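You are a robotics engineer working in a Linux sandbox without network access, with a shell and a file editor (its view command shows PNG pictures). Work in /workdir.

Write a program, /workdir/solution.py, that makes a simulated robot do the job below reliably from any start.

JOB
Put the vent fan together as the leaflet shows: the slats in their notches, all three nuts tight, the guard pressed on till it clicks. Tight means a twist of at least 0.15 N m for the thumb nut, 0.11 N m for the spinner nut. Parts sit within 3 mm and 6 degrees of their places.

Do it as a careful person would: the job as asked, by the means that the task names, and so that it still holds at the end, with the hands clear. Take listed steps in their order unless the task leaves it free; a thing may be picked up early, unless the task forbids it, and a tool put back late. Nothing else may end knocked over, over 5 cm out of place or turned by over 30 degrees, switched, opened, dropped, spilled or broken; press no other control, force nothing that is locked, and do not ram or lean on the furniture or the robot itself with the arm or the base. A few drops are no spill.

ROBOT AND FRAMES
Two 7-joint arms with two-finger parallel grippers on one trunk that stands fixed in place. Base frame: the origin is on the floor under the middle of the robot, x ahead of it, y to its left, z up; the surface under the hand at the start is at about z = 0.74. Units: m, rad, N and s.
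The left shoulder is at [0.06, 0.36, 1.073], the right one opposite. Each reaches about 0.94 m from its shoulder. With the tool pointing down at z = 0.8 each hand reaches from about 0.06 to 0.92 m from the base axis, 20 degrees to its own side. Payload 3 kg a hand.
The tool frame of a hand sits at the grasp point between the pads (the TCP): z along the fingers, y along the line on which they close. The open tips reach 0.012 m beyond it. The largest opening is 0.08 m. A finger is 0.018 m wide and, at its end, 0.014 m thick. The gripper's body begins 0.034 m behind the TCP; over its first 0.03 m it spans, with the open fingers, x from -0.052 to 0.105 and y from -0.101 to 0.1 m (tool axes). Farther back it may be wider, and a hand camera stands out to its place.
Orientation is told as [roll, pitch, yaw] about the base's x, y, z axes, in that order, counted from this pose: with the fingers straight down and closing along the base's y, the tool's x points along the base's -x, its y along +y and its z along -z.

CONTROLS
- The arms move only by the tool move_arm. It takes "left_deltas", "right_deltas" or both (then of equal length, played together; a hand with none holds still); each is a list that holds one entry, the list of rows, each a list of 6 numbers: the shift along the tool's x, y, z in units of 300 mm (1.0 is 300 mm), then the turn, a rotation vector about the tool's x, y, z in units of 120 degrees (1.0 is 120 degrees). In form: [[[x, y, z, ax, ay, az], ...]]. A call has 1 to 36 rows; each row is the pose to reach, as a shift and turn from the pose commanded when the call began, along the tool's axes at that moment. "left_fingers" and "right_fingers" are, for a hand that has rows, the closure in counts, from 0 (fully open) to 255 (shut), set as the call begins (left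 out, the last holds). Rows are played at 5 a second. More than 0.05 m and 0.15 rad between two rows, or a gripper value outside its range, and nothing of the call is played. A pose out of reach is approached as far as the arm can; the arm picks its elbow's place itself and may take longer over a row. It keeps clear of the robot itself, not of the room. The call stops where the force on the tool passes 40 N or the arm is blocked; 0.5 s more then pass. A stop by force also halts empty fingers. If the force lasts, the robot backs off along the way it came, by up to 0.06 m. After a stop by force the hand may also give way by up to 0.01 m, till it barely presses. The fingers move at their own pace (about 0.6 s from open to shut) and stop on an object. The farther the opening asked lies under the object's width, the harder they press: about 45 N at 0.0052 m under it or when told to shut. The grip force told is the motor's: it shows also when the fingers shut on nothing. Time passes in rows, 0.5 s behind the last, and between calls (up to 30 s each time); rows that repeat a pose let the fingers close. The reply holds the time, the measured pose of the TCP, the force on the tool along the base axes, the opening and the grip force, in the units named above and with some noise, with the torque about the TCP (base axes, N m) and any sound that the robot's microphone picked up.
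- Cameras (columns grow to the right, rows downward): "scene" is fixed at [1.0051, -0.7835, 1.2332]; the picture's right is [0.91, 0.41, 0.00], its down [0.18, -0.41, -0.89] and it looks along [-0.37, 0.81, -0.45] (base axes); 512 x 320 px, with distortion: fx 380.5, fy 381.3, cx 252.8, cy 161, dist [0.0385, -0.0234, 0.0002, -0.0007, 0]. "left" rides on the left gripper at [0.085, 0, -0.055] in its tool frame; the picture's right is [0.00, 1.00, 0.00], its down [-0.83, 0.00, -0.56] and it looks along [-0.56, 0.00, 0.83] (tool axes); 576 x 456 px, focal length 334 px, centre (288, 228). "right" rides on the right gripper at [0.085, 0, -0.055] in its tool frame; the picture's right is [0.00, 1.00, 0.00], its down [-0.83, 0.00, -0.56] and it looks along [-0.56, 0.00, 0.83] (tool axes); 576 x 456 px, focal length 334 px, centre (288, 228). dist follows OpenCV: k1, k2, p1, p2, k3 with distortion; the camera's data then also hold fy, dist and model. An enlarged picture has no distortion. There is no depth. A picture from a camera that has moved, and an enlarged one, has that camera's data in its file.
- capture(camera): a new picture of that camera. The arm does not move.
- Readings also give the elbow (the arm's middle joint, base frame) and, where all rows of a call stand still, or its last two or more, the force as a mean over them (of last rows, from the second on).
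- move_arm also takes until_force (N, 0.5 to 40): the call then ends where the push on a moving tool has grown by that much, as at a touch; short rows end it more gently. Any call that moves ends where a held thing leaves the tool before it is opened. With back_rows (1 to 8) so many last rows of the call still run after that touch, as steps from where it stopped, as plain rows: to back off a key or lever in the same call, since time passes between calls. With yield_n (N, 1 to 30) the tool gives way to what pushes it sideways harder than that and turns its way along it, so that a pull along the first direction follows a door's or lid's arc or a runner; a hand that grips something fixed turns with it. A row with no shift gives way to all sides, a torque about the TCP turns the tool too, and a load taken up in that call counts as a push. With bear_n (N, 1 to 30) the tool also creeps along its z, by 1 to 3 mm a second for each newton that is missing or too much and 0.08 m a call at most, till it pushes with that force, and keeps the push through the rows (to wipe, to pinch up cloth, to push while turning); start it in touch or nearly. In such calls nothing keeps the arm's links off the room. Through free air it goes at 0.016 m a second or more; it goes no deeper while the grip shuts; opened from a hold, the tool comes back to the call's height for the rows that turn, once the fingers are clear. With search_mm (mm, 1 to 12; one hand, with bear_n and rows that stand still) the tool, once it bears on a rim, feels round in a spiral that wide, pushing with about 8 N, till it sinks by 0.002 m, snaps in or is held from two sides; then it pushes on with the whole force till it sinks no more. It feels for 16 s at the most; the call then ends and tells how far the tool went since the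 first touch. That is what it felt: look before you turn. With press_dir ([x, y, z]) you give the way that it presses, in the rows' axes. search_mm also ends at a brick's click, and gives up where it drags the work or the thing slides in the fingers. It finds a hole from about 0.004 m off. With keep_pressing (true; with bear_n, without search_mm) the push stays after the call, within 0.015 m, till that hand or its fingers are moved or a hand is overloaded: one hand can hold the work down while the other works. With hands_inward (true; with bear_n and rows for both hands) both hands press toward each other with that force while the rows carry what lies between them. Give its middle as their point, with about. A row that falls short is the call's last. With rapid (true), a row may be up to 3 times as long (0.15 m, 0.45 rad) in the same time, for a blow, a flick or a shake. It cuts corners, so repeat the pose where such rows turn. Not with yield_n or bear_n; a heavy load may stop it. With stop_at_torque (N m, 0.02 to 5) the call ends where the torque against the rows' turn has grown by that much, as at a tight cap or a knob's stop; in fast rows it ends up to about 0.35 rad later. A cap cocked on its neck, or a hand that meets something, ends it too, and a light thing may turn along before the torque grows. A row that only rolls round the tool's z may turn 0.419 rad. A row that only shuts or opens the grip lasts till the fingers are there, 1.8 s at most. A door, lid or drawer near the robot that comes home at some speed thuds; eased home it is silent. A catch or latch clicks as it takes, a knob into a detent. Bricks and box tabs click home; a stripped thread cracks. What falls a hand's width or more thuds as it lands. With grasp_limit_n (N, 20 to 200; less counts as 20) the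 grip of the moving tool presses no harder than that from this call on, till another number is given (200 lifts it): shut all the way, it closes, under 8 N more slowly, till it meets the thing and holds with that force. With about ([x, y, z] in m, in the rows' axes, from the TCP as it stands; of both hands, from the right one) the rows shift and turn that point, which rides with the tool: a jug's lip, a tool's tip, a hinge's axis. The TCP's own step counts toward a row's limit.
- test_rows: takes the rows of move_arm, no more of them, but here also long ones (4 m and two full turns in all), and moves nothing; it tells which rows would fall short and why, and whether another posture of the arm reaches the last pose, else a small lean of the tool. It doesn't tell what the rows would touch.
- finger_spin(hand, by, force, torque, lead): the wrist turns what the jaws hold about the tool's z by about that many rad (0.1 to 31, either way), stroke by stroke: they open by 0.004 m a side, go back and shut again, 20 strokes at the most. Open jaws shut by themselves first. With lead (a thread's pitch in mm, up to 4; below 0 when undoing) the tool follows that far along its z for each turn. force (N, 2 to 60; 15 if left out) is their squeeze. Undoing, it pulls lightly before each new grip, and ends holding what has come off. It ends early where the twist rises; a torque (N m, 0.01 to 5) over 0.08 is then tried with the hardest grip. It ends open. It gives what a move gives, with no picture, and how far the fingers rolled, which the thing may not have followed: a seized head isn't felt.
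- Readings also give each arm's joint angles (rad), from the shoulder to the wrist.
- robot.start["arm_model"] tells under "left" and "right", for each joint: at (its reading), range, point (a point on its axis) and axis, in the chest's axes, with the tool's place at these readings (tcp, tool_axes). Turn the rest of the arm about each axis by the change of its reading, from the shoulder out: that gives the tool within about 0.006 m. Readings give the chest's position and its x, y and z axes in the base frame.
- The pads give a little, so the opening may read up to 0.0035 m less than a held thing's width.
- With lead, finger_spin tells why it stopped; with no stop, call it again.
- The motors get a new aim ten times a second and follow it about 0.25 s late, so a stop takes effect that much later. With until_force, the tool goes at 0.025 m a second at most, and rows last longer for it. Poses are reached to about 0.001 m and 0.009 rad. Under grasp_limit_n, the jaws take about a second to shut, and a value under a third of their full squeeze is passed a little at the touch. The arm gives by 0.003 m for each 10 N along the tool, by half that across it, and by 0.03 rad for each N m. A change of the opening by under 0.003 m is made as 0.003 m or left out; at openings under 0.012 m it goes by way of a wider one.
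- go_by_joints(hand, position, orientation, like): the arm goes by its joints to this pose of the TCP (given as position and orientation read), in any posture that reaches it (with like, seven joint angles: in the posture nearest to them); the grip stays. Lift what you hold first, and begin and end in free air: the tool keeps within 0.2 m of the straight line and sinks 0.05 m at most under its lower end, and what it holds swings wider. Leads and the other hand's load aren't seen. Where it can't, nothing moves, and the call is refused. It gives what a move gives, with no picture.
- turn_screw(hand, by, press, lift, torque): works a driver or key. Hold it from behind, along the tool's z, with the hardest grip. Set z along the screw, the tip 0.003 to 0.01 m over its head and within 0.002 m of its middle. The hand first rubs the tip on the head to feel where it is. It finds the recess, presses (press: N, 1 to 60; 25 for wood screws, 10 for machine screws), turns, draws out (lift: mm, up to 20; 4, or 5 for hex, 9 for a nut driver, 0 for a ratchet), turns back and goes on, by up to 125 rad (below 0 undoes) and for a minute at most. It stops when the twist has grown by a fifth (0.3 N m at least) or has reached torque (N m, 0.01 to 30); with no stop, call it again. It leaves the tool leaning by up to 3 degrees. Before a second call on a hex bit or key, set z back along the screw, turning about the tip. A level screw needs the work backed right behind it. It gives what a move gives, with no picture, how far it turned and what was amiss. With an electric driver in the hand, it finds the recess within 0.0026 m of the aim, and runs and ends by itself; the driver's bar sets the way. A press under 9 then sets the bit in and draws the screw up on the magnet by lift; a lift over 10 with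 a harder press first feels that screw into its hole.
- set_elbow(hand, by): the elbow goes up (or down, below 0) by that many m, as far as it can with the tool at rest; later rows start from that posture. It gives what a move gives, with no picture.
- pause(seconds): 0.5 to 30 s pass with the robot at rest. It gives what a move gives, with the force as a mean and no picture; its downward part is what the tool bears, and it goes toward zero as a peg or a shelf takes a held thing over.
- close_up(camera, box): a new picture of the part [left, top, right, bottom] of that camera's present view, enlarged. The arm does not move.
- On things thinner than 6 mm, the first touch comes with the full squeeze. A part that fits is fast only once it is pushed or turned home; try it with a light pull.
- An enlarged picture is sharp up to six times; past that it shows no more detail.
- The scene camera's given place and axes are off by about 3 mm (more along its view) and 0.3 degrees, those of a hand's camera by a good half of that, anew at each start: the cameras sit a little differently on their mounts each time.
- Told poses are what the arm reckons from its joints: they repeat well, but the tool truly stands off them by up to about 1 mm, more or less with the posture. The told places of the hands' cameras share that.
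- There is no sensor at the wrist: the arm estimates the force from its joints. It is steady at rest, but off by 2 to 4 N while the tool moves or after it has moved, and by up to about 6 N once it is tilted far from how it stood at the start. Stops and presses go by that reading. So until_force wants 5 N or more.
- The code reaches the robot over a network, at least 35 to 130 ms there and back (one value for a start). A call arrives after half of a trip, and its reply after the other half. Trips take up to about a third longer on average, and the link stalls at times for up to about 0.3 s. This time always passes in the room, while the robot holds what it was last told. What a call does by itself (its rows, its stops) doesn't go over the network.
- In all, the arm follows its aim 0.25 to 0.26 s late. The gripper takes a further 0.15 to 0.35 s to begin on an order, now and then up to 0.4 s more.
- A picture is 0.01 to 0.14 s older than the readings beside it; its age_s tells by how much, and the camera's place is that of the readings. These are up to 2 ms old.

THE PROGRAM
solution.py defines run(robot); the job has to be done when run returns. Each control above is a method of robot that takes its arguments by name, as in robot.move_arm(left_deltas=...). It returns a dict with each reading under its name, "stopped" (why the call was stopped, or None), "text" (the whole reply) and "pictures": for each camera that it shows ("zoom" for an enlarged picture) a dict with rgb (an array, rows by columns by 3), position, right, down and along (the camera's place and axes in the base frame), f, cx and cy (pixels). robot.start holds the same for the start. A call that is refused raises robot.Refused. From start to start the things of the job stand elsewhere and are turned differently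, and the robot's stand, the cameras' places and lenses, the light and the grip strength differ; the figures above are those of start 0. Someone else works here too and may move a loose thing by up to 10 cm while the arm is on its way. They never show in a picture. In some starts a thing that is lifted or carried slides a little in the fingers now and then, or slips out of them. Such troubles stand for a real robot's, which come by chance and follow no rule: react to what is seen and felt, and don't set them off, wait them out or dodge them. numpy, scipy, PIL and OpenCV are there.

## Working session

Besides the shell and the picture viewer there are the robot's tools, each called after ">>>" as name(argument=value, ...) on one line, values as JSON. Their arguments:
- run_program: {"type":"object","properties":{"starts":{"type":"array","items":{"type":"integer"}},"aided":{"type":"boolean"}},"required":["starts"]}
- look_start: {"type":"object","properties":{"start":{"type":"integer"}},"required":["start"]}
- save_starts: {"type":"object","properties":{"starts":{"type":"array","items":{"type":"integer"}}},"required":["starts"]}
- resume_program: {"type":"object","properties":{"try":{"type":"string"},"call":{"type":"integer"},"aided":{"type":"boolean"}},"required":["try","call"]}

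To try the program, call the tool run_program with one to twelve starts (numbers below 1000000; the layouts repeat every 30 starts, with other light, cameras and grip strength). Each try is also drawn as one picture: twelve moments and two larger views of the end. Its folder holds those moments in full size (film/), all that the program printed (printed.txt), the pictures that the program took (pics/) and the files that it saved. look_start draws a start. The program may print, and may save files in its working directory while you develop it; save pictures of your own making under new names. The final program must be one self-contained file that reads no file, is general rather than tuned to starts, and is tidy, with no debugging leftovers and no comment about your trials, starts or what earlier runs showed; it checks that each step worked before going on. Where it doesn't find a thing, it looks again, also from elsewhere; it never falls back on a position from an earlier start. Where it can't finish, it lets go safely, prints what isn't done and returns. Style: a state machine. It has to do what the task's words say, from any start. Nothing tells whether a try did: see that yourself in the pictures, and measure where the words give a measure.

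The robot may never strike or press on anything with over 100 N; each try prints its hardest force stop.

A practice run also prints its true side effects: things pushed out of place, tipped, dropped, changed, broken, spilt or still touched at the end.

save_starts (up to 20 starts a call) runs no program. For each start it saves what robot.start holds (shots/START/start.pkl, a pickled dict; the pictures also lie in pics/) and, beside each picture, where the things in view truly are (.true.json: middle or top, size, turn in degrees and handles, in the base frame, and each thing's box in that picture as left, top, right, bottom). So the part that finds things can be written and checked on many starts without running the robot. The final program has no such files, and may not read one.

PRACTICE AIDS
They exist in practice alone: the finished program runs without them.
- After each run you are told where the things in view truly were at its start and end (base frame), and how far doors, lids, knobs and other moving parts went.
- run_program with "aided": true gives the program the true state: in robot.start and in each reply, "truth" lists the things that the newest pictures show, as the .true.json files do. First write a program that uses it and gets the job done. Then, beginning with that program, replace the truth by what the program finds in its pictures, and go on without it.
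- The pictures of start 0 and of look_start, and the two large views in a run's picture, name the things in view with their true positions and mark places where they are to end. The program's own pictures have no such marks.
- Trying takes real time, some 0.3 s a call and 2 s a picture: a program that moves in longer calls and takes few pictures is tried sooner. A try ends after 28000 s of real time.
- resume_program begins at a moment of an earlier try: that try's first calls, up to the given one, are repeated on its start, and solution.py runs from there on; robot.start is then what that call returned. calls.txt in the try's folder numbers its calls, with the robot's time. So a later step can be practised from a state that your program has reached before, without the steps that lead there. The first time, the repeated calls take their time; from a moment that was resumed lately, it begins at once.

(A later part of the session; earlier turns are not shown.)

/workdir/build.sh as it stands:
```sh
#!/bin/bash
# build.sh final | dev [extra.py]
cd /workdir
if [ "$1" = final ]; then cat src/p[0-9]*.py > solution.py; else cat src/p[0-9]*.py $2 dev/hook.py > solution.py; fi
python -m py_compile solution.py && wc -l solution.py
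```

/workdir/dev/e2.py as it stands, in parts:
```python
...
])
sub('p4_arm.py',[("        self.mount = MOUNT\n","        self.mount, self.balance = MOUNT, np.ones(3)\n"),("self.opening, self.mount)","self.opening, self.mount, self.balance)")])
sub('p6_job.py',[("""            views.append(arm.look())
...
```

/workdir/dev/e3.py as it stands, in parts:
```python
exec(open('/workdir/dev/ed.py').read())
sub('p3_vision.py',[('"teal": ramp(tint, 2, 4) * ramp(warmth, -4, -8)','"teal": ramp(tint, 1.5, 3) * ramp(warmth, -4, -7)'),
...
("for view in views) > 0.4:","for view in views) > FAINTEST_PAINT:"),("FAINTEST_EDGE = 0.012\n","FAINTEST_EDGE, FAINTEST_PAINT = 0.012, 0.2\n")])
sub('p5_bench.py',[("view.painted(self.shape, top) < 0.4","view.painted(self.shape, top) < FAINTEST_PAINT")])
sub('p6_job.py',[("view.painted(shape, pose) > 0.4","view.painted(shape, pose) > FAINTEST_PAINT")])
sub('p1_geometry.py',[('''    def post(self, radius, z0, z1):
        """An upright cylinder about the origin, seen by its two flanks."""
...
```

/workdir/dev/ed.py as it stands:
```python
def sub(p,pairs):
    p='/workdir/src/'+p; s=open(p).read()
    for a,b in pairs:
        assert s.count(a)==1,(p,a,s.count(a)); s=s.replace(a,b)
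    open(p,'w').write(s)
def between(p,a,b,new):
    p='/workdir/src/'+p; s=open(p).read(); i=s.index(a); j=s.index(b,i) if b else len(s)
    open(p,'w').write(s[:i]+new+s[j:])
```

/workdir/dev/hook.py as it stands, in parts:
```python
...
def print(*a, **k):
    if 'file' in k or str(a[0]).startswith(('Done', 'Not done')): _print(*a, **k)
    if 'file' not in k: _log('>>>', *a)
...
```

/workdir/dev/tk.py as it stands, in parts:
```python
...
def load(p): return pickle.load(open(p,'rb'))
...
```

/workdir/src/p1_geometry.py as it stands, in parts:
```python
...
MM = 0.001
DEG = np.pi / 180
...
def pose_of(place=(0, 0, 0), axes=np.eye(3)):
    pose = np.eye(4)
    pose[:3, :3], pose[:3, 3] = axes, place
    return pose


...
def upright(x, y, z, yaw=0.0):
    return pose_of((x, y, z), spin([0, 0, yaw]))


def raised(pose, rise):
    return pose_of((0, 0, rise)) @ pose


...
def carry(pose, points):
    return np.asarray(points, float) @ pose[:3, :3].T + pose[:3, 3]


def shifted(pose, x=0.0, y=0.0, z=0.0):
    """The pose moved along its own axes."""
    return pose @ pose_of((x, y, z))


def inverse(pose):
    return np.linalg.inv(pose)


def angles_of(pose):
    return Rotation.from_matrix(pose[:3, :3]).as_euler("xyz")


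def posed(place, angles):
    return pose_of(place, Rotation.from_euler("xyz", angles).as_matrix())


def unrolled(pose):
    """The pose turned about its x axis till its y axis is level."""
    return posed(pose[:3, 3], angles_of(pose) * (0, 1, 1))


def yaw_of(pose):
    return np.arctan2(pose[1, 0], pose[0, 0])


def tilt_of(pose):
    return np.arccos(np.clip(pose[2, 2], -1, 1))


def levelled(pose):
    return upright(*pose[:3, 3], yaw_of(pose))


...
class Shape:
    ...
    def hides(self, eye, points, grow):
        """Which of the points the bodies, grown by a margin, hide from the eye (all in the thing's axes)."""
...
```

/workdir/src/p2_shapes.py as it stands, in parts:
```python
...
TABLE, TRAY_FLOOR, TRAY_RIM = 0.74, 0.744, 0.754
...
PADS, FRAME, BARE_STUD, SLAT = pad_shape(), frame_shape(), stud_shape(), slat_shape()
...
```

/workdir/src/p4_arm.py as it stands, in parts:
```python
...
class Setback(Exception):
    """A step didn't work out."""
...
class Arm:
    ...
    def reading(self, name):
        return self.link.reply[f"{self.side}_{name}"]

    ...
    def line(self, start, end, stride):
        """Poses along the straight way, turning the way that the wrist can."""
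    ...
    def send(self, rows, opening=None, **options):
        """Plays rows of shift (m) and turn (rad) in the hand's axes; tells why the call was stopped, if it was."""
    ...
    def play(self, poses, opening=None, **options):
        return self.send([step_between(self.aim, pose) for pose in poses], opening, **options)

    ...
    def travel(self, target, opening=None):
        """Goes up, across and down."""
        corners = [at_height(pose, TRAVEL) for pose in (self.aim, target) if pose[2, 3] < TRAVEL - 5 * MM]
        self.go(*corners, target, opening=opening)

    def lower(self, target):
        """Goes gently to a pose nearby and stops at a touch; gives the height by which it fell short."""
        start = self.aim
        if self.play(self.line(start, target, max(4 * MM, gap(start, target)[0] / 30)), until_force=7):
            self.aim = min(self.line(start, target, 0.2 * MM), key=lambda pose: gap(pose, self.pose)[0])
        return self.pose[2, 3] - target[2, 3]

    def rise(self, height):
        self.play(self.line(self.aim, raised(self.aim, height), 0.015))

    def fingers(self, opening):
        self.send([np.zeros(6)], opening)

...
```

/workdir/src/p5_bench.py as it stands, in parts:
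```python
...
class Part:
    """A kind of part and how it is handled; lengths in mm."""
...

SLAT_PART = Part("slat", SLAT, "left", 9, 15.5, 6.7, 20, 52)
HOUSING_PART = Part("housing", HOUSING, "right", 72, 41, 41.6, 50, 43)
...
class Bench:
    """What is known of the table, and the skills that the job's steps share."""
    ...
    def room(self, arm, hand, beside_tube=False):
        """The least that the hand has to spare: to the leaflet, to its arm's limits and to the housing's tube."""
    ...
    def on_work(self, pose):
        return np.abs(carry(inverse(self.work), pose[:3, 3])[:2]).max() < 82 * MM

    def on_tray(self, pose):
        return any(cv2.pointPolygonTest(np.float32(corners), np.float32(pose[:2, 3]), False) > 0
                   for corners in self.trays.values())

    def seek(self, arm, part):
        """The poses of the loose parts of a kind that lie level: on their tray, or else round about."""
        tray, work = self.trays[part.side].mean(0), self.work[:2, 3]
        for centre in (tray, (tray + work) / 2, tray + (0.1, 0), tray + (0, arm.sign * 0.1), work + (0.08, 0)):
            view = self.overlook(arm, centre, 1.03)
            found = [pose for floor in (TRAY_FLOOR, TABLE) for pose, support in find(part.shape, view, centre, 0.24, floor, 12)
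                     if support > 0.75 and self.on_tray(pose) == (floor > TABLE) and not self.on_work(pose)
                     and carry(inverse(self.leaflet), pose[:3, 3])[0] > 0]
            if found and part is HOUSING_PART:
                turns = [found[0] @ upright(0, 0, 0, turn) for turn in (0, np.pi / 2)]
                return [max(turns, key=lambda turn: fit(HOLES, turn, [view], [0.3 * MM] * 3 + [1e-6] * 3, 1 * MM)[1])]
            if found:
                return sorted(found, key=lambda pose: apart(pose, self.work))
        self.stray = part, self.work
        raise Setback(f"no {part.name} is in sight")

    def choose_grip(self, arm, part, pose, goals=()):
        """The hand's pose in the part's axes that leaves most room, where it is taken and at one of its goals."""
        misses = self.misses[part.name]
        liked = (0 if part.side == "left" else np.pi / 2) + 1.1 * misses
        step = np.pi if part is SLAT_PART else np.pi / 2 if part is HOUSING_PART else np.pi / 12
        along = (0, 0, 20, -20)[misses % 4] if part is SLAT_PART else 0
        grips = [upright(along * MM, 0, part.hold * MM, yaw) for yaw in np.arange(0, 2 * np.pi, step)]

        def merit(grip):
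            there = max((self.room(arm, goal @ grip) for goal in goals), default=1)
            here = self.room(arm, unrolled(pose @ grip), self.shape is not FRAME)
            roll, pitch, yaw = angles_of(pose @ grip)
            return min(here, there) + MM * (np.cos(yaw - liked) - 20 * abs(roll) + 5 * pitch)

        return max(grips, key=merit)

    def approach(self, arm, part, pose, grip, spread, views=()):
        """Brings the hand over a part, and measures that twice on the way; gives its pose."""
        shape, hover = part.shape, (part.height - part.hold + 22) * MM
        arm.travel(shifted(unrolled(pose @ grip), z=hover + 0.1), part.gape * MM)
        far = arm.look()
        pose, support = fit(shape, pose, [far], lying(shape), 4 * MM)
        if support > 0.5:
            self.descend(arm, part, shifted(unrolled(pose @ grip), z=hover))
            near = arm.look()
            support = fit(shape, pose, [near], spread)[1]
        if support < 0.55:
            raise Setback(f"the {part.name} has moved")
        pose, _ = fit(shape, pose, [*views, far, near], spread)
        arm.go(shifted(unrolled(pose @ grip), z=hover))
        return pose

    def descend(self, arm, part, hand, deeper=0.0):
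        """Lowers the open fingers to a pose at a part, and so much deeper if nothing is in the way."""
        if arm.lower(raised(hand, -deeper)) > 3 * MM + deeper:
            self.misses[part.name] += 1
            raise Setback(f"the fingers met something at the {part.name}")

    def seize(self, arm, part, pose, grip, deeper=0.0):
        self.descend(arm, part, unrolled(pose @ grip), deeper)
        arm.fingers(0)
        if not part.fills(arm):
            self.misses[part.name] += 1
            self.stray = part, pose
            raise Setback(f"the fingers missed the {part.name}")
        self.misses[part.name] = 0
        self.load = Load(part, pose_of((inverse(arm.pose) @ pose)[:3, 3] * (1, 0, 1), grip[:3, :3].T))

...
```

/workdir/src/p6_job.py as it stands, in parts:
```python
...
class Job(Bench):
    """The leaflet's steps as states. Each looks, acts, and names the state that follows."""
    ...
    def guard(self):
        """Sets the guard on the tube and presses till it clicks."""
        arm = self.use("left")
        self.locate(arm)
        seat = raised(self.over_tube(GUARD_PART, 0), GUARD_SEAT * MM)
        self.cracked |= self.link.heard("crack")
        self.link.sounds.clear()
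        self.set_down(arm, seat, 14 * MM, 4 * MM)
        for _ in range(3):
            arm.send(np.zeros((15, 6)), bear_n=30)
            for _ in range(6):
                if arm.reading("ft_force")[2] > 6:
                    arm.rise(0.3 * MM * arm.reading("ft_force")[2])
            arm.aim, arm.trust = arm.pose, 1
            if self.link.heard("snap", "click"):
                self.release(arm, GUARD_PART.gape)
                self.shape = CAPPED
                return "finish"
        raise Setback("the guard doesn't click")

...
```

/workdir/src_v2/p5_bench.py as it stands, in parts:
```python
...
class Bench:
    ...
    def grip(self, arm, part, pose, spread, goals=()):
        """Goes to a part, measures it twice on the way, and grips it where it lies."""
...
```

View /workdir/runs/031_start66/film.png

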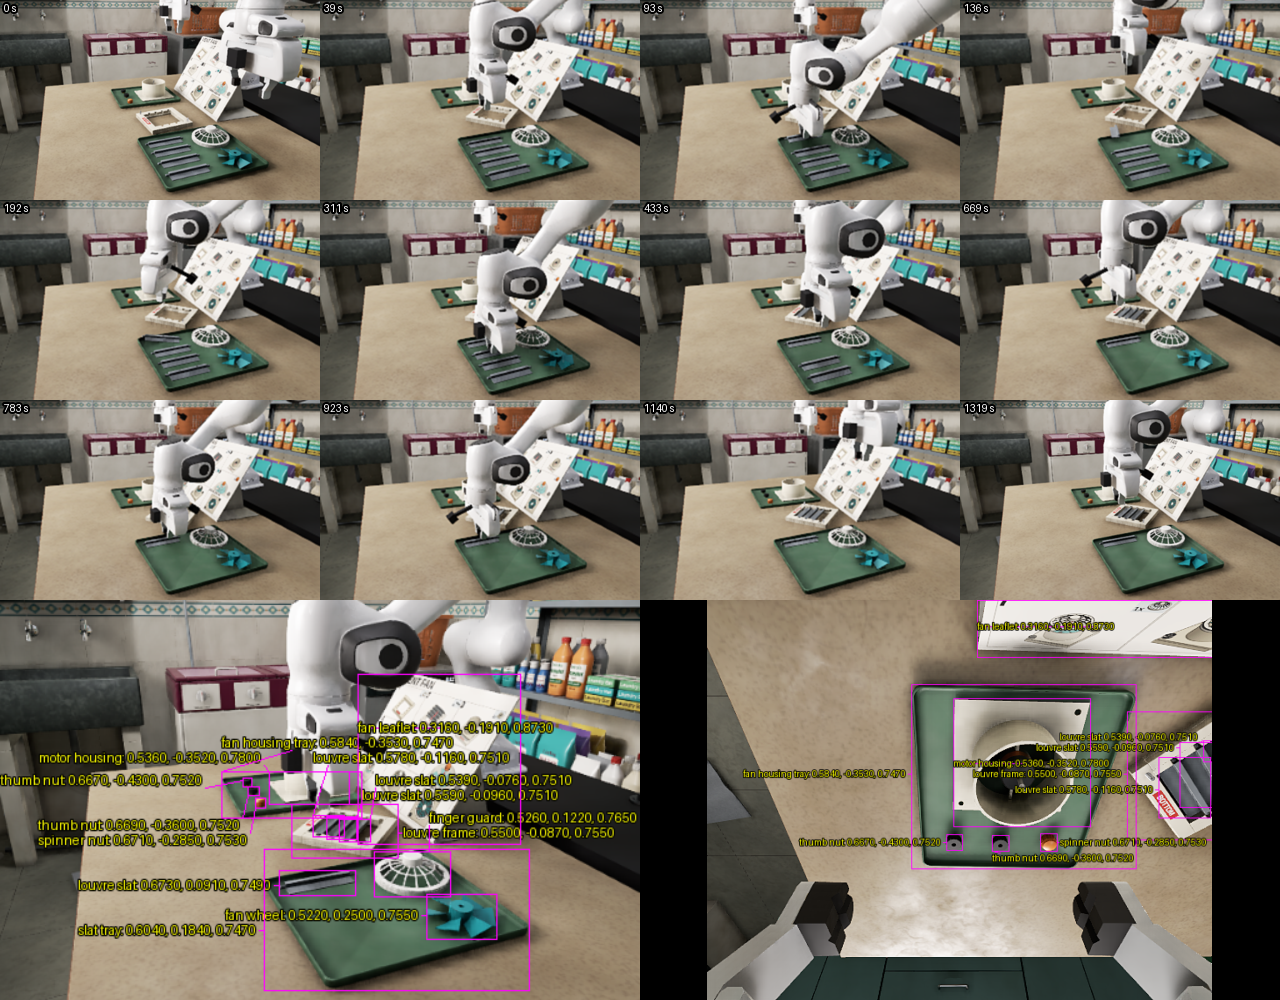

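```bash
cd /workdir && cat dev/cut.sh; dev/cut.sh 031_start60 276 292 '' 200 | grep -v 'move_a' | head -30; echo ....; dev/cut.sh 031_start60 340 350 '' 260 | grep -v 'move_a' | head -14; echo ....;  dev/cut.sh 031_start61 341 352 '' 260 | grep -v 'move_a' | head -14; python - <<'E'
import json
for t in json.load(open('/workdir/shots/0/pics/000_scene.true.json')) if 0 else []: print(t)
import glob
f=glob.glob('/workdir/shots/0/pics/*left*.true.json')[0]; j=json.load(open(f))
for t in (j if isinstance(j,list) else j.get('things',j)):
    if 'tray' in t['name'] or 'slat' in t['name']: print({k:v for k,v in t.items() if k!='box'})
E
```

```text
#!/bin/bash
# cut.sh run first last [pattern]
awk -v a=$2 -v b=$3 '/^#/{n=substr($1,2)+0} n>=a && n<=b' /workdir/runs/$1/log.txt | grep -E "${4:-.}" | sed -E 's/ j=\[[^]]*\] w=[0-9]+//; s/Tz=[-0-9.]+ //; s/ t=[0-9.]+ n=[0-9]+//; s/move_a //; s/stopped in row [0-9]+ \([a-z]+ hand\): //; s/; the commanded.*//; s/\{.until_force.: 7\}/UF/; s/the force on the tool changed by as much as was asked/touch/; s/ +/ /g' | cut -c1-${5:-210}
#276 L {'left_fingers': 255} p=[616.9, -12.4, 777.0] o=[0.1, 0.2, 45.1] F=[0.4, -0.4, -1.3] op=6.7 g=30.0 
DROPPED slat 15 21
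>>> slats: drop
== recover
#277 L {'left_fingers': 255} p=[616.9, -12.4, 777.0] o=[0.1, 0.2, 45.1] F=[0.6, -0.5, -1.1] op=6.7 g=30.3 
#278 L p=[719.2, 273.4, 780.4] o=[0.1, -0.2, 2.2] F=[-1.1, -1.2, 0.9] op=6.9 g=29.8 
 TRUTH louvre slat [0.766, 0.266, 0.761] 2.0 5 [0.751, 0.771]
#279 L UF p=[719.2, 273.4, 765.7] o=[0.1, -0.2, 2.1] F=[-1.0, -1.4, -2.0] op=6.9 g=30.0 ["touch
 TRUTH louvre slat [0.767, 0.266, 0.756] 2.0 7 [0.744, 0.769]
 TRUTH fan wheel [0.56, 0.321, 0.755] 92.0 0 [0.744, 0.766]
 TRUTH finger guard [0.564, 0.193, 0.765] 92.0 0 [0.744, 0.786]
 TRUTH slat tray [0.642, 0.255, 0.747] 92.0 0 [0.74, 0.754]
#280 L p=[719.3, 273.3, 765.8] o=[0.1, -0.2, 2.1] F=[-0.8, -1.7, -2.6] op=6.9 g=30.3 
#281 L {'left_fingers': 191} p=[719.3, 273.3, 765.7] o=[0.1, -0.2, 2.1] F=[-0.6, -1.7, -2.4] op=19.9 g=0.0 
#282 L p=[718.8, 273.7, 889.9] o=[0.1, -0.2, 2.2] F=[0.0, -2.0, -1.7] op=19.9 g=0.2 
== slats
#283 L p=[552.7, -25.8, 981.0] o=[0.1, -0.1, 0.2] F=[-0.7, 0.5, -2.8] op=19.9 g=0.0 
#284 PIC 77 {'camera': 'left'}
 fit FRAME v=[77] 603.1 -27.3 740.1 -0.0 -0.0 -46.2 q=0.27 moved=[-0.4 -1.8 0.4]
 fit FRAME v=[77] 606.2 -24.3 740.1 -0.0 -0.0 -46.1 q=0.22 moved=[-1.3 1.2 0.5]
 fit FRAME v=[77] 607.4 -23.1 740.2 -0.0 -0.0 -46.1 q=0.22 moved=[ 1.9 -1. 0.5]
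 fit FRAME v=[77] 602.0 -22.0 737.9 -0.0 -0.0 -44.5 q=0.17 moved=[ 0.5 0. -1.8]
 fit FRAME v=[77] 599.5 -25.0 737.7 -0.0 -0.0 -44.9 q=0.21 moved=[ 0. 0.5 -2. ]
 fit FRAME v=[77] 602.4 -27.9 740.1 -0.0 -0.0 -46.1 q=0.25 moved=[0.9 1.1 0.4]
 fit FRAME v=[77] 603.9 -28.1 743.4 -0.0 -0.0 -43.4 q=0.14 moved=[-1.6 0.9 3.7]
 fit FRAME v=[77] 559.3 -69.2 740.5 -0.0 -0.0 -46.1 q=0.99 moved=[-0.2 0.3 0.5]
#285 L p=[509.5, -69.4, 980.6] o=[0.0, 0.0, -0.2] F=[0.1, -0.6, 0.3] op=19.9 g=0.1 
#286 PIC 78 {'camera': 'left'}
== slide_frame
#287 L {'left_fingers': 147} p=[601.2, -14.9, 822.0] o=[-0.1, -0.2, -46.1] F=[0.0, -1.2, -1.4] op=33.8 g=0.0 
....
#340 L {'left_fingers': 255} p=[709.8, 144.2, 777.5] o=[-0.3, 0.1, -99.3] F=[-0.4, -1.0, -0.9] op=0.0 g=23.3 
DROPPED slat 12 30
>>> slats: drop
== recover
#341 L {'left_fingers': 255} p=[709.8, 144.2, 777.6] o=[-0.3, 0.1, -99.3] F=[-0.3, -1.0, -1.1] op=0.0 g=23.4 
#342 L {'left_fingers': 223} p=[709.8, 144.2, 777.6] o=[-0.3, 0.1, -99.3] F=[-0.4, -1.0, -0.7] op=10.1 g=0.1 
#343 L p=[709.8, 144.5, 889.6] o=[-0.1, 0.0, -99.3] F=[-0.2, -1.9, -1.4] op=10.1 g=0.1 
== retrieve
#344 L p=[659.9, 104.0, 980.3] o=[-0.1, 0.0, -0.2] F=[-0.4, -0.9, -2.1] op=10.1 g=0.1 
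#345 PIC 95 {'camera': 'left'}
#346 L p=[659.8, 184.0, 980.0] o=[-0.2, 0.0, -0.2] F=[-0.7, -0.6, -1.8] op=10.1 g=0.0 
#347 PIC 96 {'camera': 'left'}
 askew SLAT v=[95, 96] [712.6 180.3 749.6 13.4 -5.3 -79.4 q=0.98] [763.2 250.9 751.3 -2.5 6.4 168.6 q=0.97]
#348 L {'left_fingers': 191} p=[706.9, 191.6, 879.8] o=[0.2, -5.3, -79.3] F=[-0.2, -0.4, -0.9] op=19.9 g=0.0 
....
#341 L {'left_fingers': 255} p=[766.0, 149.7, 776.5] o=[0.2, 0.0, 40.9] F=[-0.1, 0.8, -0.2] op=0.0 g=30.0 
DROPPED slat 9 23
>>> slats: drop
== recover
#342 L {'left_fingers': 255} p=[766.0, 149.8, 776.5] o=[0.2, 0.0, 40.9] F=[-0.1, 0.8, -0.3] op=0.0 g=29.5 
#343 L {'left_fingers': 223} p=[766.0, 149.8, 776.5] o=[0.2, 0.0, 40.9] F=[-0.1, 0.8, -0.3] op=10.0 g=0.0 
#344 L p=[765.9, 149.8, 889.4] o=[0.2, 0.0, 40.8] F=[1.4, -1.1, 0.4] op=10.0 g=0.0 
== retrieve
#345 L p=[716.0, 109.7, 979.4] o=[0.2, 0.0, 0.0] F=[1.3, 1.0, -0.1] op=10.0 g=0.1 
#346 PIC 100 {'camera': 'left'}
#347 L p=[716.2, 190.0, 979.8] o=[0.1, 0.0, 0.1] F=[0.2, 0.4, 0.3] op=10.0 g=0.0 
#348 PIC 101 {'camera': 'left'}
 askew SLAT v=[100, 101] [765.2 185.6 749.6 10.5 -4.8 -153.9 q=0.99] [669.1 28.9 746.2 0.2 -1.2 -135.9 q=0.76] [680.3 40.1 746.4 0.3 2.7 -134.4 q=0.71] [757.5 190.3 777.2 -0.6 -1.9 -153.5 q=0.63]
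#349 L {'left_fingers': 191} p=[774.2, 192.7, 879.9] o=[0.0, 4.6, 26.2] F=[0.6, -0.1, 2.1] op=20.0 g=0.1 
{'name': 'louvre slat', 'centre': [0.711, 0.174, 0.749], 'size': [0.128, 0.026, 0.01], 'yaw': -178.0, 'tilt': 0, 'foot_top_z': [0.744, 0.753]}
{'name': 'louvre slat', 'centre': [0.71, 0.229, 0.749], 'size': [0.128, 0.026, 0.01], 'yaw': -178.0, 'tilt': 0, 'foot_top_z': [0.744, 0.753]}
{'name': 'louvre slat', 'centre': [0.708, 0.284, 0.749], 'size': [0.128, 0.026, 0.01], 'yaw': -178.0, 'tilt': 0, 'foot_top_z': [0.744, 0.753]}
{'name': 'louvre slat', 'centre': [0.707, 0.339, 0.749], 'size': [0.128, 0.026, 0.01], 'yaw': -178.0, 'tilt': 0, 'foot_top_z': [0.744, 0.753]}
{'name': 'fan housing tray', 'centre': [0.64, -0.295, 0.747], 'size': [0.25, 0.28, 0.014], 'yaw': 90.0, 'tilt': 0, 'foot_top_z': [0.74, 0.754]}
{'name': 'slat tray', 'centre': [0.641, 0.255, 0.747], 'size': [0.26, 0.3, 0.014], 'yaw': 92.0, 'tilt': 0, 'foot_top_z': [0.74, 0.754]}
```

```bash
cd /workdir && cat > /tmp/e.py <<'E'
exec(open('/workdir/dev/ed.py').read())
between('p5_bench.py','    def choose_grip(','    def approach(','''    def cramped(self, part, hand):
        """The share of the open fingertips that would come down on a tray's rim, the frame or a fellow part."""
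        tips = carry(hand, MM * np.array([(x, side * (part.gape / 2 + y), -12)
                                          for x in (-9, 0, 9) for y in (0, 7, 14) for side in (-1, 1)]))
        met = np.array([tip[2] < TRAY_RIM and -2 * MM < self.within_tray(tip) < 9 * MM for tip in tips])
        for shape, pose in [(FRAME, self.work), *((part.shape, fellow) for fellow in self.fellows)]:
            met |= shape.hides(carry(inverse(pose) @ hand, (0, 0, 1)), carry(inverse(pose), tips), 1 * MM)
        return met.mean()

    def choose_grip(self, arm, part, pose, goals=()):
        """The hand's pose in the part's axes that leaves most room, where it is taken and at one of its goals."""
        misses = self.misses[part.name]
        liked_yaw = (0 if part.side == "left" else np.pi / 2) + 1.1 * misses
        liked_offset = (0, 0, 30, -30)[misses % 4] * MM
        step = np.pi if part is SLAT_PART else np.pi / 2 if part is HOUSING_PART else np.pi / 12
        offsets = range(-40, 41, 10) if part is SLAT_PART else [0]
        grips = [upright(x * MM, 0, part.hold * MM, yaw) for x in offsets for yaw in np.arange(0, 2 * np.pi, step)]

        def merit(grip):
            hand = unrolled(pose @ grip)
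            there = max((self.room(arm, goal @ grip) for goal in goals), default=1)
            here = self.room(arm, hand, self.shape is not FRAME)
            roll, pitch, yaw = angles_of(pose @ grip)
            liking = np.cos(yaw - liked_yaw) - 20 * abs(roll) + 5 * pitch - 200 * abs(grip[0, 3] - liked_offset)
            return min(here, there) + MM * (liking - 40 * np.sqrt(self.cramped(part, hand)))

        return max(grips, key=merit)

''')
sub('p5_bench.py',[
('''    def on_tray(self, pose):
        return any(cv2.pointPolygonTest(np.float32(corners), np.float32(pose[:2, 3]), False) > 0
                   for corners in self.trays.values())
''','''    def within_tray(self, point):
        """How far inside a tray's outline a point lies."""
        return max(cv2.pointPolygonTest(np.float32(corners), np.float32(point[:2]), True)
                   for corners in self.trays.values())
'''),
('''and self.on_tray(pose) == (floor > TABLE) and not self.on_work(pose)
                     and carry''','''and (self.within_tray(pose[:, 3]) > 0) == (floor > TABLE)
                     and not self.on_work(pose) and carry'''),
('''    def descend(self, arm, part, hand, deeper=0.0):''','''    def drag(self, arm, pose):
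        """Presses on a slat whose ridge lies too near something for the fingers, and draws it toward its flap."""
        hands = [levelled(pose @ upright(0, 5 * MM, 21 * MM, yaw)) for yaw in (-np.pi / 2, np.pi / 2)]
        hand = max(hands, key=lambda hand: self.room(arm, hand))
        arm.travel(raised(hand, 15 * MM), 0)
        arm.lower(raised(hand, -4 * MM))
        arm.press(arm.line(arm.aim, pose_of(16 * MM * levelled(pose)[:3, 1]) @ arm.aim, 3 * MM), 8)

    def descend(self, arm, part, hand, deeper=0.0):'''),
('''        self.descend(arm, part, unrolled(pose @ grip), deeper)
        arm.fingers(0)
''','''        try:
            self.descend(arm, part, unrolled(pose @ grip), deeper)
        except Setback:
            if part is SLAT_PART and tilt_of(pose) < 3 * DEG:
                self.drag(arm, pose)
            raise
        arm.fingers(0)
'''),
('SLAT_PART = Part("slat", SLAT, "left", 9, 15.5, 6.7, 20, 52)','SLAT_PART = Part("slat", SLAT, "left", 9, 15.5, 6.7, 15, 52)'),
])
sub('p4_arm.py',[
('''    def rise(self, height):''','''    def press(self, poses, force):
        """Goes through the poses while bearing down with a force; then eases off."""
        self.play(poses, bear_n=force)
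        for _ in range(6):
            if self.reading("ft_force")[2] > 6:
                self.rise(0.3 * MM * self.reading("ft_force")[2])
        self.aim, self.trust = self.pose, 1

    def rise(self, height):'''),
])
sub('p6_job.py',[
('''            arm.send(np.zeros((15, 6)), bear_n=30)
            for _ in range(6):
                if arm.reading("ft_force")[2] > 6:
                    arm.rise(0.3 * MM * arm.reading("ft_force")[2])
            arm.aim, arm.trust = arm.pose, 1
''','''            arm.press([arm.aim] * 15, 30)
''')])
E
python /tmp/e.py; grep -n "met something at the slat" -B3 runs/031_start66/log.txt | grep '#' | sed -n '5,6p' | cut -c1-120; dev/cut.sh 031_start66 275 312 '^#|^==' 130 | tail -22
```

```text
840-#385 move_a L t=642.7 n=4 {'until_force': 7} p=[662.2, 88.8, 766.2] o=[0.2, -0.1, -0.1] F=[0.1, 0.9, 2.2] Tz=-0.06 j
982-#446 move_a L t=765.7 n=4 {'until_force': 7} p=[685.5, 86.6, 766.1] o=[-0.1, 0.1, 0.0] F=[1.4, 2.9, 3.6] Tz=0.04 j=[
#294 L UF p=[662.1, 212.0, 761.5] o=[-0.1, 0.5, -178.2] F=[0.2, -0.3, 1.5] op=6.8 g=43.8 ["touch
#295 L p=[661.5, 212.4, 762.1] o=[0.1, 0.0, -178.2] F=[0.4, -0.4, 0.9] op=6.8 g=43.8 
#296 L {'left_fingers': 191} p=[661.5, 212.4, 762.1] o=[0.1, 0.0, -178.3] F=[0.1, -0.2, -0.4] op=19.6 g=0.1 
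#297 L p=[661.1, 213.0, 889.5] o=[0.1, 0.0, -178.2] F=[0.8, -0.1, -0.9] op=19.6 g=0.1 
== slats
#298 L p=[527.2, -38.1, 964.6] o=[0.1, -0.1, -29.7] F=[0.5, -0.3, 0.8] op=19.6 g=0.1 
#299 L p=[501.2, -88.4, 979.7] o=[0.2, -0.1, -0.2] F=[0.6, -0.3, 0.8] op=19.6 g=0.1 
#300 PIC 82 {'camera': 'left'}
#301 L p=[539.6, 187.4, 1029.8] o=[0.1, -0.1, -0.3] F=[0.6, -0.3, -1.0] op=19.6 g=0.1 
#302 PIC 83 {'camera': 'left'}
#303 L {'left_fingers': 191} p=[662.0, 89.8, 874.2] o=[0.2, -0.1, -0.3] F=[1.6, 0.7, 2.1] op=19.6 g=0.0 
#304 PIC 84 {'camera': 'left'}
#305 L UF p=[662.0, 89.2, 774.7] o=[0.1, -0.1, -0.3] F=[0.9, 0.3, 1.0] op=19.6 g=0.0 
#306 PIC 85 {'camera': 'left'}
#307 L p=[661.9, 89.4, 774.7] o=[0.1, -0.1, -0.3] F=[0.7, 0.3, 1.0] op=19.6 g=0.1 
#308 L UF p=[662.0, 89.6, 766.3] o=[0.1, -0.1, -0.3] F=[0.0, 1.0, 2.2] op=19.6 g=0.1 ["touch
== recover
#309 L p=[661.5, 89.8, 890.0] o=[0.1, -0.1, -0.3] F=[0.6, 1.3, -1.0] op=19.6 g=0.0 
== slats
#310 L p=[500.2, -87.2, 980.5] o=[0.1, 0.0, -0.2] F=[1.0, 1.1, 0.0] op=19.6 g=0.1 
#311 PIC 86 {'camera': 'left'}
#312 L p=[538.1, 187.4, 1029.4] o=[-0.1, -0.1, 0.2] F=[-0.3, 0.0, 0.7] op=19.6 g=0.0 
```

```bash
cd /workdir && cat > /tmp/e.py <<'E'
exec(open('/workdir/dev/ed.py').read())
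sub('p5_bench.py',[('- 200 * abs(grip[0, 3] - liked_offset)','- 1.2 * abs(grip[0, 3] - liked_offset) / MM'),('liking - 40 * np.sqrt','liking - 150 * np.sqrt')])
between('p1_geometry.py','def unrolled(','def yaw_of(','''def unrolled(hand):
    """A hand's pose turned about its fingertips till they close along a level line."""
    return shifted(posed(carry(hand, (0, 0, -9 * MM)), angles_of(hand) * (0, 1, 1)), z=9 * MM)


''')
E
python /tmp/e.py; sed -i "s/'p': [0-9.]*/'p': 0.0/" dev/drop.py; ./build.sh dev dev/drop.py; grep -c . runs/031_start66/calls.txt; grep -n "^#" runs/031_start66/log.txt | sed -n '448,449p' | cut -c1-100;  sed -n '447,450p' runs/031_start66/calls.txt | cut -c1-120
```

```text
1539 solution.py
727
989:#448 move_a L t=770.2 n=9  p=[500.1, -87.1, 979.6] o=[-0.1, -0.1, 0.2] F=[0.6, -1.2, 1.5] Tz=-0.
990:#449 PIC 132 {'camera': 'left'}
447 767.8 s move_arm
448 770.2 s move_arm
449 770.2 s capture
450 773.3 s move_arm
```

>>> resume_program(try="031_start66", call=447, aided=true)

```text
start 66: the program crashed; ended at 782 s after 13 calls; force stops 0; side effects: none; picture: runs/032_start66/film.png
truly, at the start (base frame, m): louvre frame middle [0.602, -0.059, 0.755], turned 95.0 degrees; louvre slat middle [0.658, 0.102, 0.749], turned 180.0 degrees; louvre slat middle [0.658, 0.157, 0.749], turned 180.0 degrees; louvre slat middle [0.658, 0.212, 0.749], turned 180.0 degrees; louvre slat middle [0.658, 0.267, 0.749], turned 180.0 degrees; motor housing middle [0.536, -0.352, 0.78], turned 89.0 degrees; fan wheel middle [0.51, 0.253, 0.755], turned 90.0 degrees; thumb nut middle [0.667, -0.43, 0.752], turned 89.0 degrees; thumb nut middle [0.669, -0.36, 0.752], turned 89.0 degrees; spinner nut middle [0.671, -0.285, 0.753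], turned 89.0 degrees; finger guard middle [0.51, 0.125, 0.765], turned 90.0 degrees; slat tray middle [0.59, 0.185, 0.747], turned 90.0 degrees; fan leaflet middle [0.316, -0.191, 0.873], turned 88.0 degrees; fan housing tray middle [0.584, -0.353, 0.747], turned 89.0 degrees
truly, at the end (base frame, m): louvre frame middle [0.55, -0.087, 0.755], turned 44.0 degrees; louvre slat middle [0.665, 0.096, 0.749], turned -180.0 degrees; louvre slat middle [0.578, -0.116, 0.751], turned 45.0 degrees; louvre slat middle [0.559, -0.096, 0.751], turned 45.0 degrees; louvre slat middle [0.539, -0.076, 0.751], turned 44.0 degrees; motor housing middle [0.536, -0.352, 0.78], turned 89.0 degrees; fan wheel middle [0.515, 0.256, 0.755], turned 92.0 degrees; thumb nut middle [0.667, -0.43, 0.752], turned 89.0 degrees; thumb nut middle [0.669, -0.36, 0.752], turned 89.0 degrees; spinner nut middle [0.671, -0.285, 0.753], turned 89.0 degrees; finger guard middle [0.518, 0.127, 0.765], turned 91.0 degrees; fan leaflet middle [0.316, -0.191, 0.873], turned 88.0 degrees; fan housing tray middle [0.584, -0.353, 0.747], turned 89.0 degrees; slat tray middle [0.597, 0.189, 0.747], turned 91.0 degrees
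Traceback (most recent call last):
  File "solution.py", line 1530, in run
    try: _run(_Logged(robot))
         ~~~~^^^^^^^^^^^^^^^^
  File "solution.py", line 1444, in run
    state = getattr(job, state)()
  File "solution.py", line 1536, in g
    _log('==', name); return f(self, *a, **k)
                             ~^^^^^^^^^^^^^^^
  File "solution.py", line 1213, in slats
    arm = self.fetch(SLAT_PART, [self.notch(empty[0])], [self.notch(x) for x in NOTCHES if x not in empty])
  File "solution.py", line 1456, in _f
    if _DROP['rng'] is None: _DROP['rng'] = np.random.default_rng(int(self.link.robot.start['pictures']['scene']['rgb'].sum()))
                                                                      ~~~~~~~~~~~~~~~~~~~~~~~~~~~~~~~~~^^^^^^^^^
KeyError: 'scene'
```

```bash
cd /workdir && sed -i "s/int(self.link.robot.start\['pictures'\]\['scene'\]\['rgb'\].sum())/int(next(iter(self.link.robot.start['pictures'].values()))['rgb'].sum()) if self.link.robot.start.get('pictures') else 1/" dev/drop.py; ./build.sh dev dev/drop.py
```

```text
1539 solution.py
```

>>> resume_program(try="031_start66", call=447, aided=true)

```text
start 66: the program ran to its end; ended at 818 s after 35 calls; force stops 0; side effects: none; picture: runs/033_start66/film.png
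truly, at the start (base frame, m): louvre frame middle [0.602, -0.059, 0.755], turned 95.0 degrees; louvre slat middle [0.658, 0.102, 0.749], turned 180.0 degrees; louvre slat middle [0.658, 0.157, 0.749], turned 180.0 degrees; louvre slat middle [0.658, 0.212, 0.749], turned 180.0 degrees; louvre slat middle [0.658, 0.267, 0.749], turned 180.0 degrees; motor housing middle [0.536, -0.352, 0.78], turned 89.0 degrees; fan wheel middle [0.51, 0.253, 0.755], turned 90.0 degrees; thumb nut middle [0.667, -0.43, 0.752], turned 89.0 degrees; thumb nut middle [0.669, -0.36, 0.752], turned 89.0 degrees; spinner nut middle [0.671, -0.285, 0.753], turned 89.0 degrees; finger guard middle [0.51, 0.125, 0.765], turned 90.0 degrees; slat tray middle [0.59, 0.185, 0.747], turned 90.0 degrees; fan leaflet middle [0.316, -0.191, 0.873], turned 88.0 degrees; fan housing tray middle [0.584, -0.353, 0.747], turned 89.0 degrees
truly, at the end (base frame, m): louvre frame middle [0.55, -0.086, 0.755], turned 45.0 degrees; louvre slat middle [0.52, -0.055, 0.751], turned 45.0 degrees; louvre slat middle [0.578, -0.116, 0.751], turned 45.0 degrees; louvre slat middle [0.559, -0.096, 0.751], turned 45.0 degrees; louvre slat middle [0.539, -0.076, 0.751], turned 44.0 degrees; motor housing middle [0.536, -0.352, 0.78], turned 89.0 degrees; fan wheel middle [0.515, 0.256, 0.755], turned 92.0 degrees; thumb nut middle [0.667, -0.43, 0.752], turned 89.0 degrees; thumb nut middle [0.669, -0.36, 0.752], turned 89.0 degrees; spinner nut middle [0.671, -0.285, 0.753], turned 89.0 degrees; finger guard middle [0.518, 0.127, 0.765], turned 91.0 degrees; fan leaflet middle [0.316, -0.191, 0.873], turned 88.0 degrees; fan housing tray middle [0.584, -0.353, 0.747], turned 89.0 degrees; slat tray middle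 [0.597, 0.189, 0.747], turned 91.0 degrees
Done: stop
```

```bash
cd /workdir && dev/cut.sh 033_start66 10 60 '^#|^==|>>>|TRUTH (louvre slat|slat tray)' 150 | grep -v PIC | head -50
```

```text
== slats
#11 R p=[451.0, -420.8, 1030.6] o=[-0.2, -0.2, 0.0] F=[-1.1, -1.3, -2.1] op=80.0 g=0.0 
#12 L p=[499.1, -87.3, 978.5] o=[0.0, 0.1, 0.2] F=[-0.1, 0.0, 2.0] op=80.0 g=0.1 
#14 L p=[545.7, 192.0, 1030.2] o=[-0.1, 0.0, 0.2] F=[0.8, -0.3, 1.2] op=80.0 g=0.0 
#16 L {'left_fingers': 207} p=[666.4, 86.9, 875.0] o=[0.4, 0.1, 0.2] F=[0.4, 0.0, 1.7] op=14.6 g=0.0 
#18 L UF p=[666.1, 87.3, 774.6] o=[0.4, 0.1, 0.2] F=[1.8, -0.4, 2.4] op=14.6 g=0.0 
#20 L p=[665.9, 87.2, 774.7] o=[0.4, 0.1, 0.2] F=[1.9, -0.3, 2.3] op=14.6 g=0.1 
#21 L UF p=[665.4, 87.3, 760.0] o=[0.4, 0.1, 0.2] F=[-0.8, 0.4, 2.1] op=14.6 g=0.0 
#22 L {'left_fingers': 255} p=[665.2, 86.9, 759.9] o=[0.0, -0.2, 0.2] F=[0.9, -0.2, 1.9] op=6.8 g=44.1 
 TRUTH louvre slat [0.665, 0.096, 0.749] -180.0 0 [0.744, 0.754]
== feed
#24 L p=[657.1, 19.2, 776.2] o=[0.0, 0.0, -135.0] F=[0.3, -0.1, 1.5] op=6.8 g=43.6 
 TRUTH louvre slat [0.664, 0.013, 0.765] 45.0 0 [0.76, 0.77]
#25 L p=[513.3, -48.7, 775.6] o=[0.0, 0.0, -135.4] F=[0.0, 0.3, 1.0] op=6.8 g=43.5 
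 TRUTH louvre slat [0.52, -0.055, 0.765] 45.0 0 [0.76, 0.77]
#27 L p=[513.2, -48.8, 775.5] o=[0.0, 0.0, -135.4] F=[0.1, 0.4, 1.0] op=6.8 g=44.0 
 TRUTH louvre slat [0.52, -0.055, 0.765] 45.0 0 [0.76, 0.769]
#28 L UF p=[513.3, -48.7, 767.9] o=[0.0, 0.0, -135.4] F=[0.7, 0.1, 1.3] op=6.8 g=44.4 ["touch
 TRUTH louvre slat [0.52, -0.055, 0.757] 45.0 0 [0.752, 0.762]
 TRUTH louvre slat [0.578, -0.116, 0.751] 44.0 0 [0.746, 0.755]
#29 L p=[513.4, -48.8, 767.9] o=[0.0, 0.0, -135.4] F=[0.6, 0.1, 1.4] op=6.8 g=43.7 
#30 L {'left_fingers': 214} p=[513.4, -48.8, 767.9] o=[0.0, 0.0, -135.4] F=[0.6, -0.1, 1.4] op=12.6 g=0.1 
 TRUTH louvre slat [0.52, -0.055, 0.751] 45.0 0 [0.746, 0.755]
#31 L p=[500.9, -80.6, 966.1] o=[0.0, -0.2, -21.4] F=[0.6, 0.8, 0.5] op=12.6 g=0.0 
#32 L p=[499.3, -86.8, 980.0] o=[0.0, -0.2, 0.1] F=[0.5, 0.7, -0.2] op=12.6 g=0.1 
== slats
#34 L p=[499.3, -86.8, 979.9] o=[0.0, -0.2, 0.0] F=[0.5, 0.8, -0.1] op=12.6 g=0.1 
== housing
>>> Done: stop
```

```bash
cd /workdir && cat > dev/x5.py <<'E'

_seize = Bench.seize; _n = [0]
def _s(self, arm, part, pose, grip, deeper=0.0):
    _n[0] += 1
    if _n[0] <= 2:
        self.drag(arm, pose); raise Setback('dragged')
    return _seize(self, arm, part, pose, grip, deeper)
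Bench.seize = _s
Job.housing = lambda self: print('Done: stop')
E
./build.sh dev dev/x5.py
```

```text
1524 solution.py
```

>>> resume_program(try="031_start66", call=447, aided=true)

```text
start 66: the program crashed; ended at 796 s after 20 calls; force stops 0; side effects: none; picture: runs/034_start66/film.png
truly, at the start (base frame, m): louvre frame middle [0.602, -0.059, 0.755], turned 95.0 degrees; louvre slat middle [0.658, 0.102, 0.749], turned 180.0 degrees; louvre slat middle [0.658, 0.157, 0.749], turned 180.0 degrees; louvre slat middle [0.658, 0.212, 0.749], turned 180.0 degrees; louvre slat middle [0.658, 0.267, 0.749], turned 180.0 degrees; motor housing middle [0.536, -0.352, 0.78], turned 89.0 degrees; fan wheel middle [0.51, 0.253, 0.755], turned 90.0 degrees; thumb nut middle [0.667, -0.43, 0.752], turned 89.0 degrees; thumb nut middle [0.669, -0.36, 0.752], turned 89.0 degrees; spinner nut middle [0.671, -0.285, 0.753], turned 89.0 degrees; finger guard middle [0.51, 0.125, 0.765], turned 90.0 degrees; slat tray middle [0.59, 0.185, 0.747], turned 90.0 degrees; fan leaflet middle [0.316, -0.191, 0.873], turned 88.0 degrees; fan housing tray middle [0.584, -0.353, 0.747], turned 89.0 degrees
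truly, at the end (base frame, m): louvre frame middle [0.55, -0.087, 0.755], turned 44.0 degrees; louvre slat middle [0.665, 0.096, 0.749], turned -180.0 degrees; louvre slat middle [0.578, -0.116, 0.751], turned 45.0 degrees; louvre slat middle [0.559, -0.096, 0.751], turned 45.0 degrees; louvre slat middle [0.539, -0.076, 0.751], turned 44.0 degrees; motor housing middle [0.536, -0.352, 0.78], turned 89.0 degrees; fan wheel middle [0.515, 0.256, 0.755], turned 92.0 degrees; thumb nut middle [0.667, -0.43, 0.752], turned 89.0 degrees; thumb nut middle [0.669, -0.36, 0.752], turned 89.0 degrees; spinner nut middle [0.671, -0.285, 0.753], turned 89.0 degrees; finger guard middle [0.518, 0.127, 0.765], turned 91.0 degrees; slat tray middle [0.597, 0.189, 0.747], turned 91.0 degrees; fan housing tray middle [0.584, -0.353, 0.747], turned 89.0 degrees; fan leaflet middle [0.316, -0.191, 0.873], turned 88.0 degrees
Traceback (most recent call last):
  File "solution.py", line 1515, in run
    try: _run(_Logged(robot))
         ~~~~^^^^^^^^^^^^^^^^
  File "solution.py", line 1444, in run
    state = getattr(job, state)()
  File "solution.py", line 1521, in g
    _log('==', name); return f(self, *a, **k)
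                             ~^^^^^^^^^^^^^^^
  File "solution.py", line 1213, in slats
    arm = self.fetch(SLAT_PART, [self.notch(empty[0])], [self.notch(x) for x in NOTCHES if x not in empty])
  File "solution.py", line 990, in fetch
    self.seize(arm, part, self.approach(arm, part, self.home, grip, lying(part.shape, 0.7 * MM)), grip)
    ~~~~~~~~~~^^^^^^^^^^^^^^^^^^^^^^^^^^^^^^^^^^^^^^^^^^^^^^^^^^^^^^^^^^^^^^^^^^^^^^^^^^^^^^^^^^^^^^^^^
  File "solution.py", line 1452, in _s
    _n[0] += 1
TypeError: can only concatenate str (not "int") to str
```

```bash
cd /workdir && dev/cut.sh 034_start66 20 44 '^#|^==|>>>|TRUTH (louvre slat|slat tray)' 150 | grep -v PIC | head -50
```

```text
#20 L p=[666.2, 86.9, 775.5] o=[0.0, -0.2, 0.0] F=[1.5, 0.4, 1.1] op=14.6 g=0.1 
```

```bash
cd /workdir && sed -i 's/_n\[0\]/_cnt[0]/g; s/_n = \[0\]/_cnt = [0]/' dev/x5.py && ./build.sh dev dev/x5.py
```

```text
1524 solution.py
```

>>> resume_program(try="031_start66", call=447, aided=true)

```text
start 66: the program ran to its end; ended at 879 s after 67 calls; force stops 0; side effects: none; picture: runs/035_start66/film.png
truly, at the start (base frame, m): louvre frame middle [0.602, -0.059, 0.755], turned 95.0 degrees; louvre slat middle [0.658, 0.102, 0.749], turned 180.0 degrees; louvre slat middle [0.658, 0.157, 0.749], turned 180.0 degrees; louvre slat middle [0.658, 0.212, 0.749], turned 180.0 degrees; louvre slat middle [0.658, 0.267, 0.749], turned 180.0 degrees; motor housing middle [0.536, -0.352, 0.78], turned 89.0 degrees; fan wheel middle [0.51, 0.253, 0.755], turned 90.0 degrees; thumb nut middle [0.667, -0.43, 0.752], turned 89.0 degrees; thumb nut middle [0.669, -0.36, 0.752], turned 89.0 degrees; spinner nut middle [0.671, -0.285, 0.753], turned 89.0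 degrees; finger guard middle [0.51, 0.125, 0.765], turned 90.0 degrees; slat tray middle [0.59, 0.185, 0.747], turned 90.0 degrees; fan leaflet middle [0.316, -0.191, 0.873], turned 88.0 degrees; fan housing tray middle [0.584, -0.353, 0.747], turned 89.0 degrees
truly, at the end (base frame, m): louvre frame middle [0.549, -0.087, 0.755], turned 44.0 degrees; louvre slat middle [0.52, -0.056, 0.751], turned 44.0 degrees; louvre slat middle [0.578, -0.117, 0.751], turned 44.0 degrees; louvre slat middle [0.559, -0.096, 0.751], turned 45.0 degrees; louvre slat middle [0.539, -0.076, 0.751], turned 44.0 degrees; motor housing middle [0.536, -0.352, 0.78], turned 89.0 degrees; fan wheel middle [0.515, 0.256, 0.755], turned 92.0 degrees; thumb nut middle [0.667, -0.43, 0.752], turned 89.0 degrees; thumb nut middle [0.669, -0.36, 0.752], turned 89.0 degrees; spinner nut middle [0.671, -0.285, 0.753], turned 89.0 degrees; finger guard middle [0.518, 0.127, 0.765], turned 91.0 degrees; fan leaflet middle [0.316, -0.191, 0.873], turned 88.0 degrees; fan housing tray middle [0.584, -0.353, 0.747], turned 89.0 degrees; slat tray middle [0.597, 0.189, 0.747], turned 91.0 degrees
Done: stop
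```

```bash
cd /workdir && dev/cut.sh 035_start66 20 44 '^#|^==|>>>|TRUTH (louvre slat|slat tray)' 150 | grep -v PIC | head -50
```

```text
#20 L p=[666.1, 86.9, 775.2] o=[0.0, 0.0, 0.1] F=[1.1, 0.4, 2.8] op=14.6 g=0.0 
#21 L {'left_fingers': 255} p=[665.0, 92.2, 807.5] o=[0.3, 0.3, -90.0] F=[-0.1, -0.5, 1.5] op=0.0 g=33.6 
#22 L {'left_fingers': 255} p=[666.0, 91.5, 780.9] o=[0.3, 0.2, -89.9] F=[0.3, 0.8, 1.7] op=0.0 g=34.0 
#23 L UF p=[665.5, 91.7, 765.6] o=[0.2, 0.2, -89.9] F=[0.7, -0.5, 3.8] op=0.0 g=34.2 ["touch
 TRUTH louvre slat [0.665, 0.096, 0.749] 180.0 0 [0.744, 0.753]
#24 L {'bear_n': 8} p=[666.4, 105.5, 765.5] o=[0.4, 0.0, -90.0] F=[0.1, -2.9, 8.9] op=0.0 g=34.6 
 TRUTH louvre slat [0.666, 0.11, 0.749] 180.0 0 [0.744, 0.753]
#25 L p=[665.3, 107.8, 765.7] o=[0.2, 0.2, -90.0] F=[1.0, -1.2, 3.8] op=0.0 g=34.0 
 TRUTH louvre slat [0.665, 0.112, 0.749] 180.0 0 [0.744, 0.753]
>>> slats: dragged
== recover
#26 L {'left_fingers': 223} p=[665.5, 107.8, 765.8] o=[0.2, 0.2, -90.0] F=[1.3, -0.6, 4.7] op=10.0 g=0.1 
 TRUTH louvre slat [0.661, 0.112, 0.749] 180.0 0 [0.744, 0.753]
#27 L p=[666.0, 108.1, 888.8] o=[0.2, 0.2, -89.9] F=[-0.6, 0.2, 0.2] op=10.0 g=0.1 
== slats
#28 L p=[500.0, -86.2, 980.2] o=[0.0, -0.1, 0.1] F=[0.7, 0.6, 1.3] op=10.0 g=0.1 
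#30 L p=[548.1, 192.7, 1029.6] o=[-0.1, 0.3, 0.0] F=[1.0, -0.1, 0.7] op=10.0 g=0.0 
#32 L {'left_fingers': 207} p=[661.2, 101.6, 874.1] o=[-0.1, 0.2, -0.1] F=[0.8, -0.5, 2.4] op=15.0 g=0.1 
#34 L UF p=[661.1, 102.3, 774.5] o=[-0.1, 0.2, -0.1] F=[0.1, -0.6, 2.0] op=15.0 g=0.0 
#36 L p=[661.0, 102.2, 774.6] o=[-0.1, 0.2, -0.1] F=[0.1, -0.6, 2.0] op=15.0 g=0.1 
#37 L {'left_fingers': 255} p=[661.1, 107.7, 807.8] o=[0.0, -0.2, -90.0] F=[0.2, -0.7, 0.7] op=0.0 g=34.4 
#38 L {'left_fingers': 255} p=[660.8, 107.6, 780.7] o=[0.0, -0.2, -90.0] F=[-0.4, 0.3, 0.5] op=0.0 g=33.6 
#39 L UF p=[661.4, 107.6, 765.7] o=[0.0, -0.2, -89.9] F=[0.4, -0.2, 2.7] op=0.0 g=34.4 ["touch
#40 L {'bear_n': 8} p=[661.9, 121.3, 765.6] o=[0.1, -0.4, -90.0] F=[-0.4, -3.1, 7.9] op=0.0 g=33.8 
 TRUTH louvre slat [0.662, 0.126, 0.749] 180.0 0 [0.744, 0.753]
#41 L p=[661.2, 123.2, 765.5] o=[0.0, -0.2, -90.0] F=[0.0, -1.1, 4.2] op=0.0 g=34.7 
 TRUTH louvre slat [0.661, 0.128, 0.749] 180.0 0 [0.744, 0.753]
>>> slats: dragged
== recover
#42 L {'left_fingers': 223} p=[661.4, 123.2, 765.5] o=[0.0, -0.2, -90.0] F=[0.6, 0.3, 5.3] op=10.0 g=0.0 
 TRUTH louvre slat [0.657, 0.128, 0.749] 180.0 0 [0.744, 0.753]
#43 L p=[661.7, 123.0, 888.9] o=[0.0, -0.2, -90.0] F=[0.7, -0.2, 0.1] op=10.0 g=0.1 
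== slats
#44 L p=[499.0, -86.7, 979.0] o=[0.4, 0.2, -0.3] F=[0.6, 0.6, 2.0] op=10.0 g=0.0 
```

```bash
cd /workdir && cat > /tmp/e.py <<'E'
exec(open('/workdir/dev/ed.py').read())
sub('p5_bench.py',[('''@ arm.aim, 3 * MM), 8)
''','''@ arm.aim, 3 * MM), 8)
        arm.rise(15 * MM)
''')])
E
python /tmp/e.py; rm -rf src_v4; cp -r src src_v4; ./build.sh dev
```

```text
1516 solution.py
```

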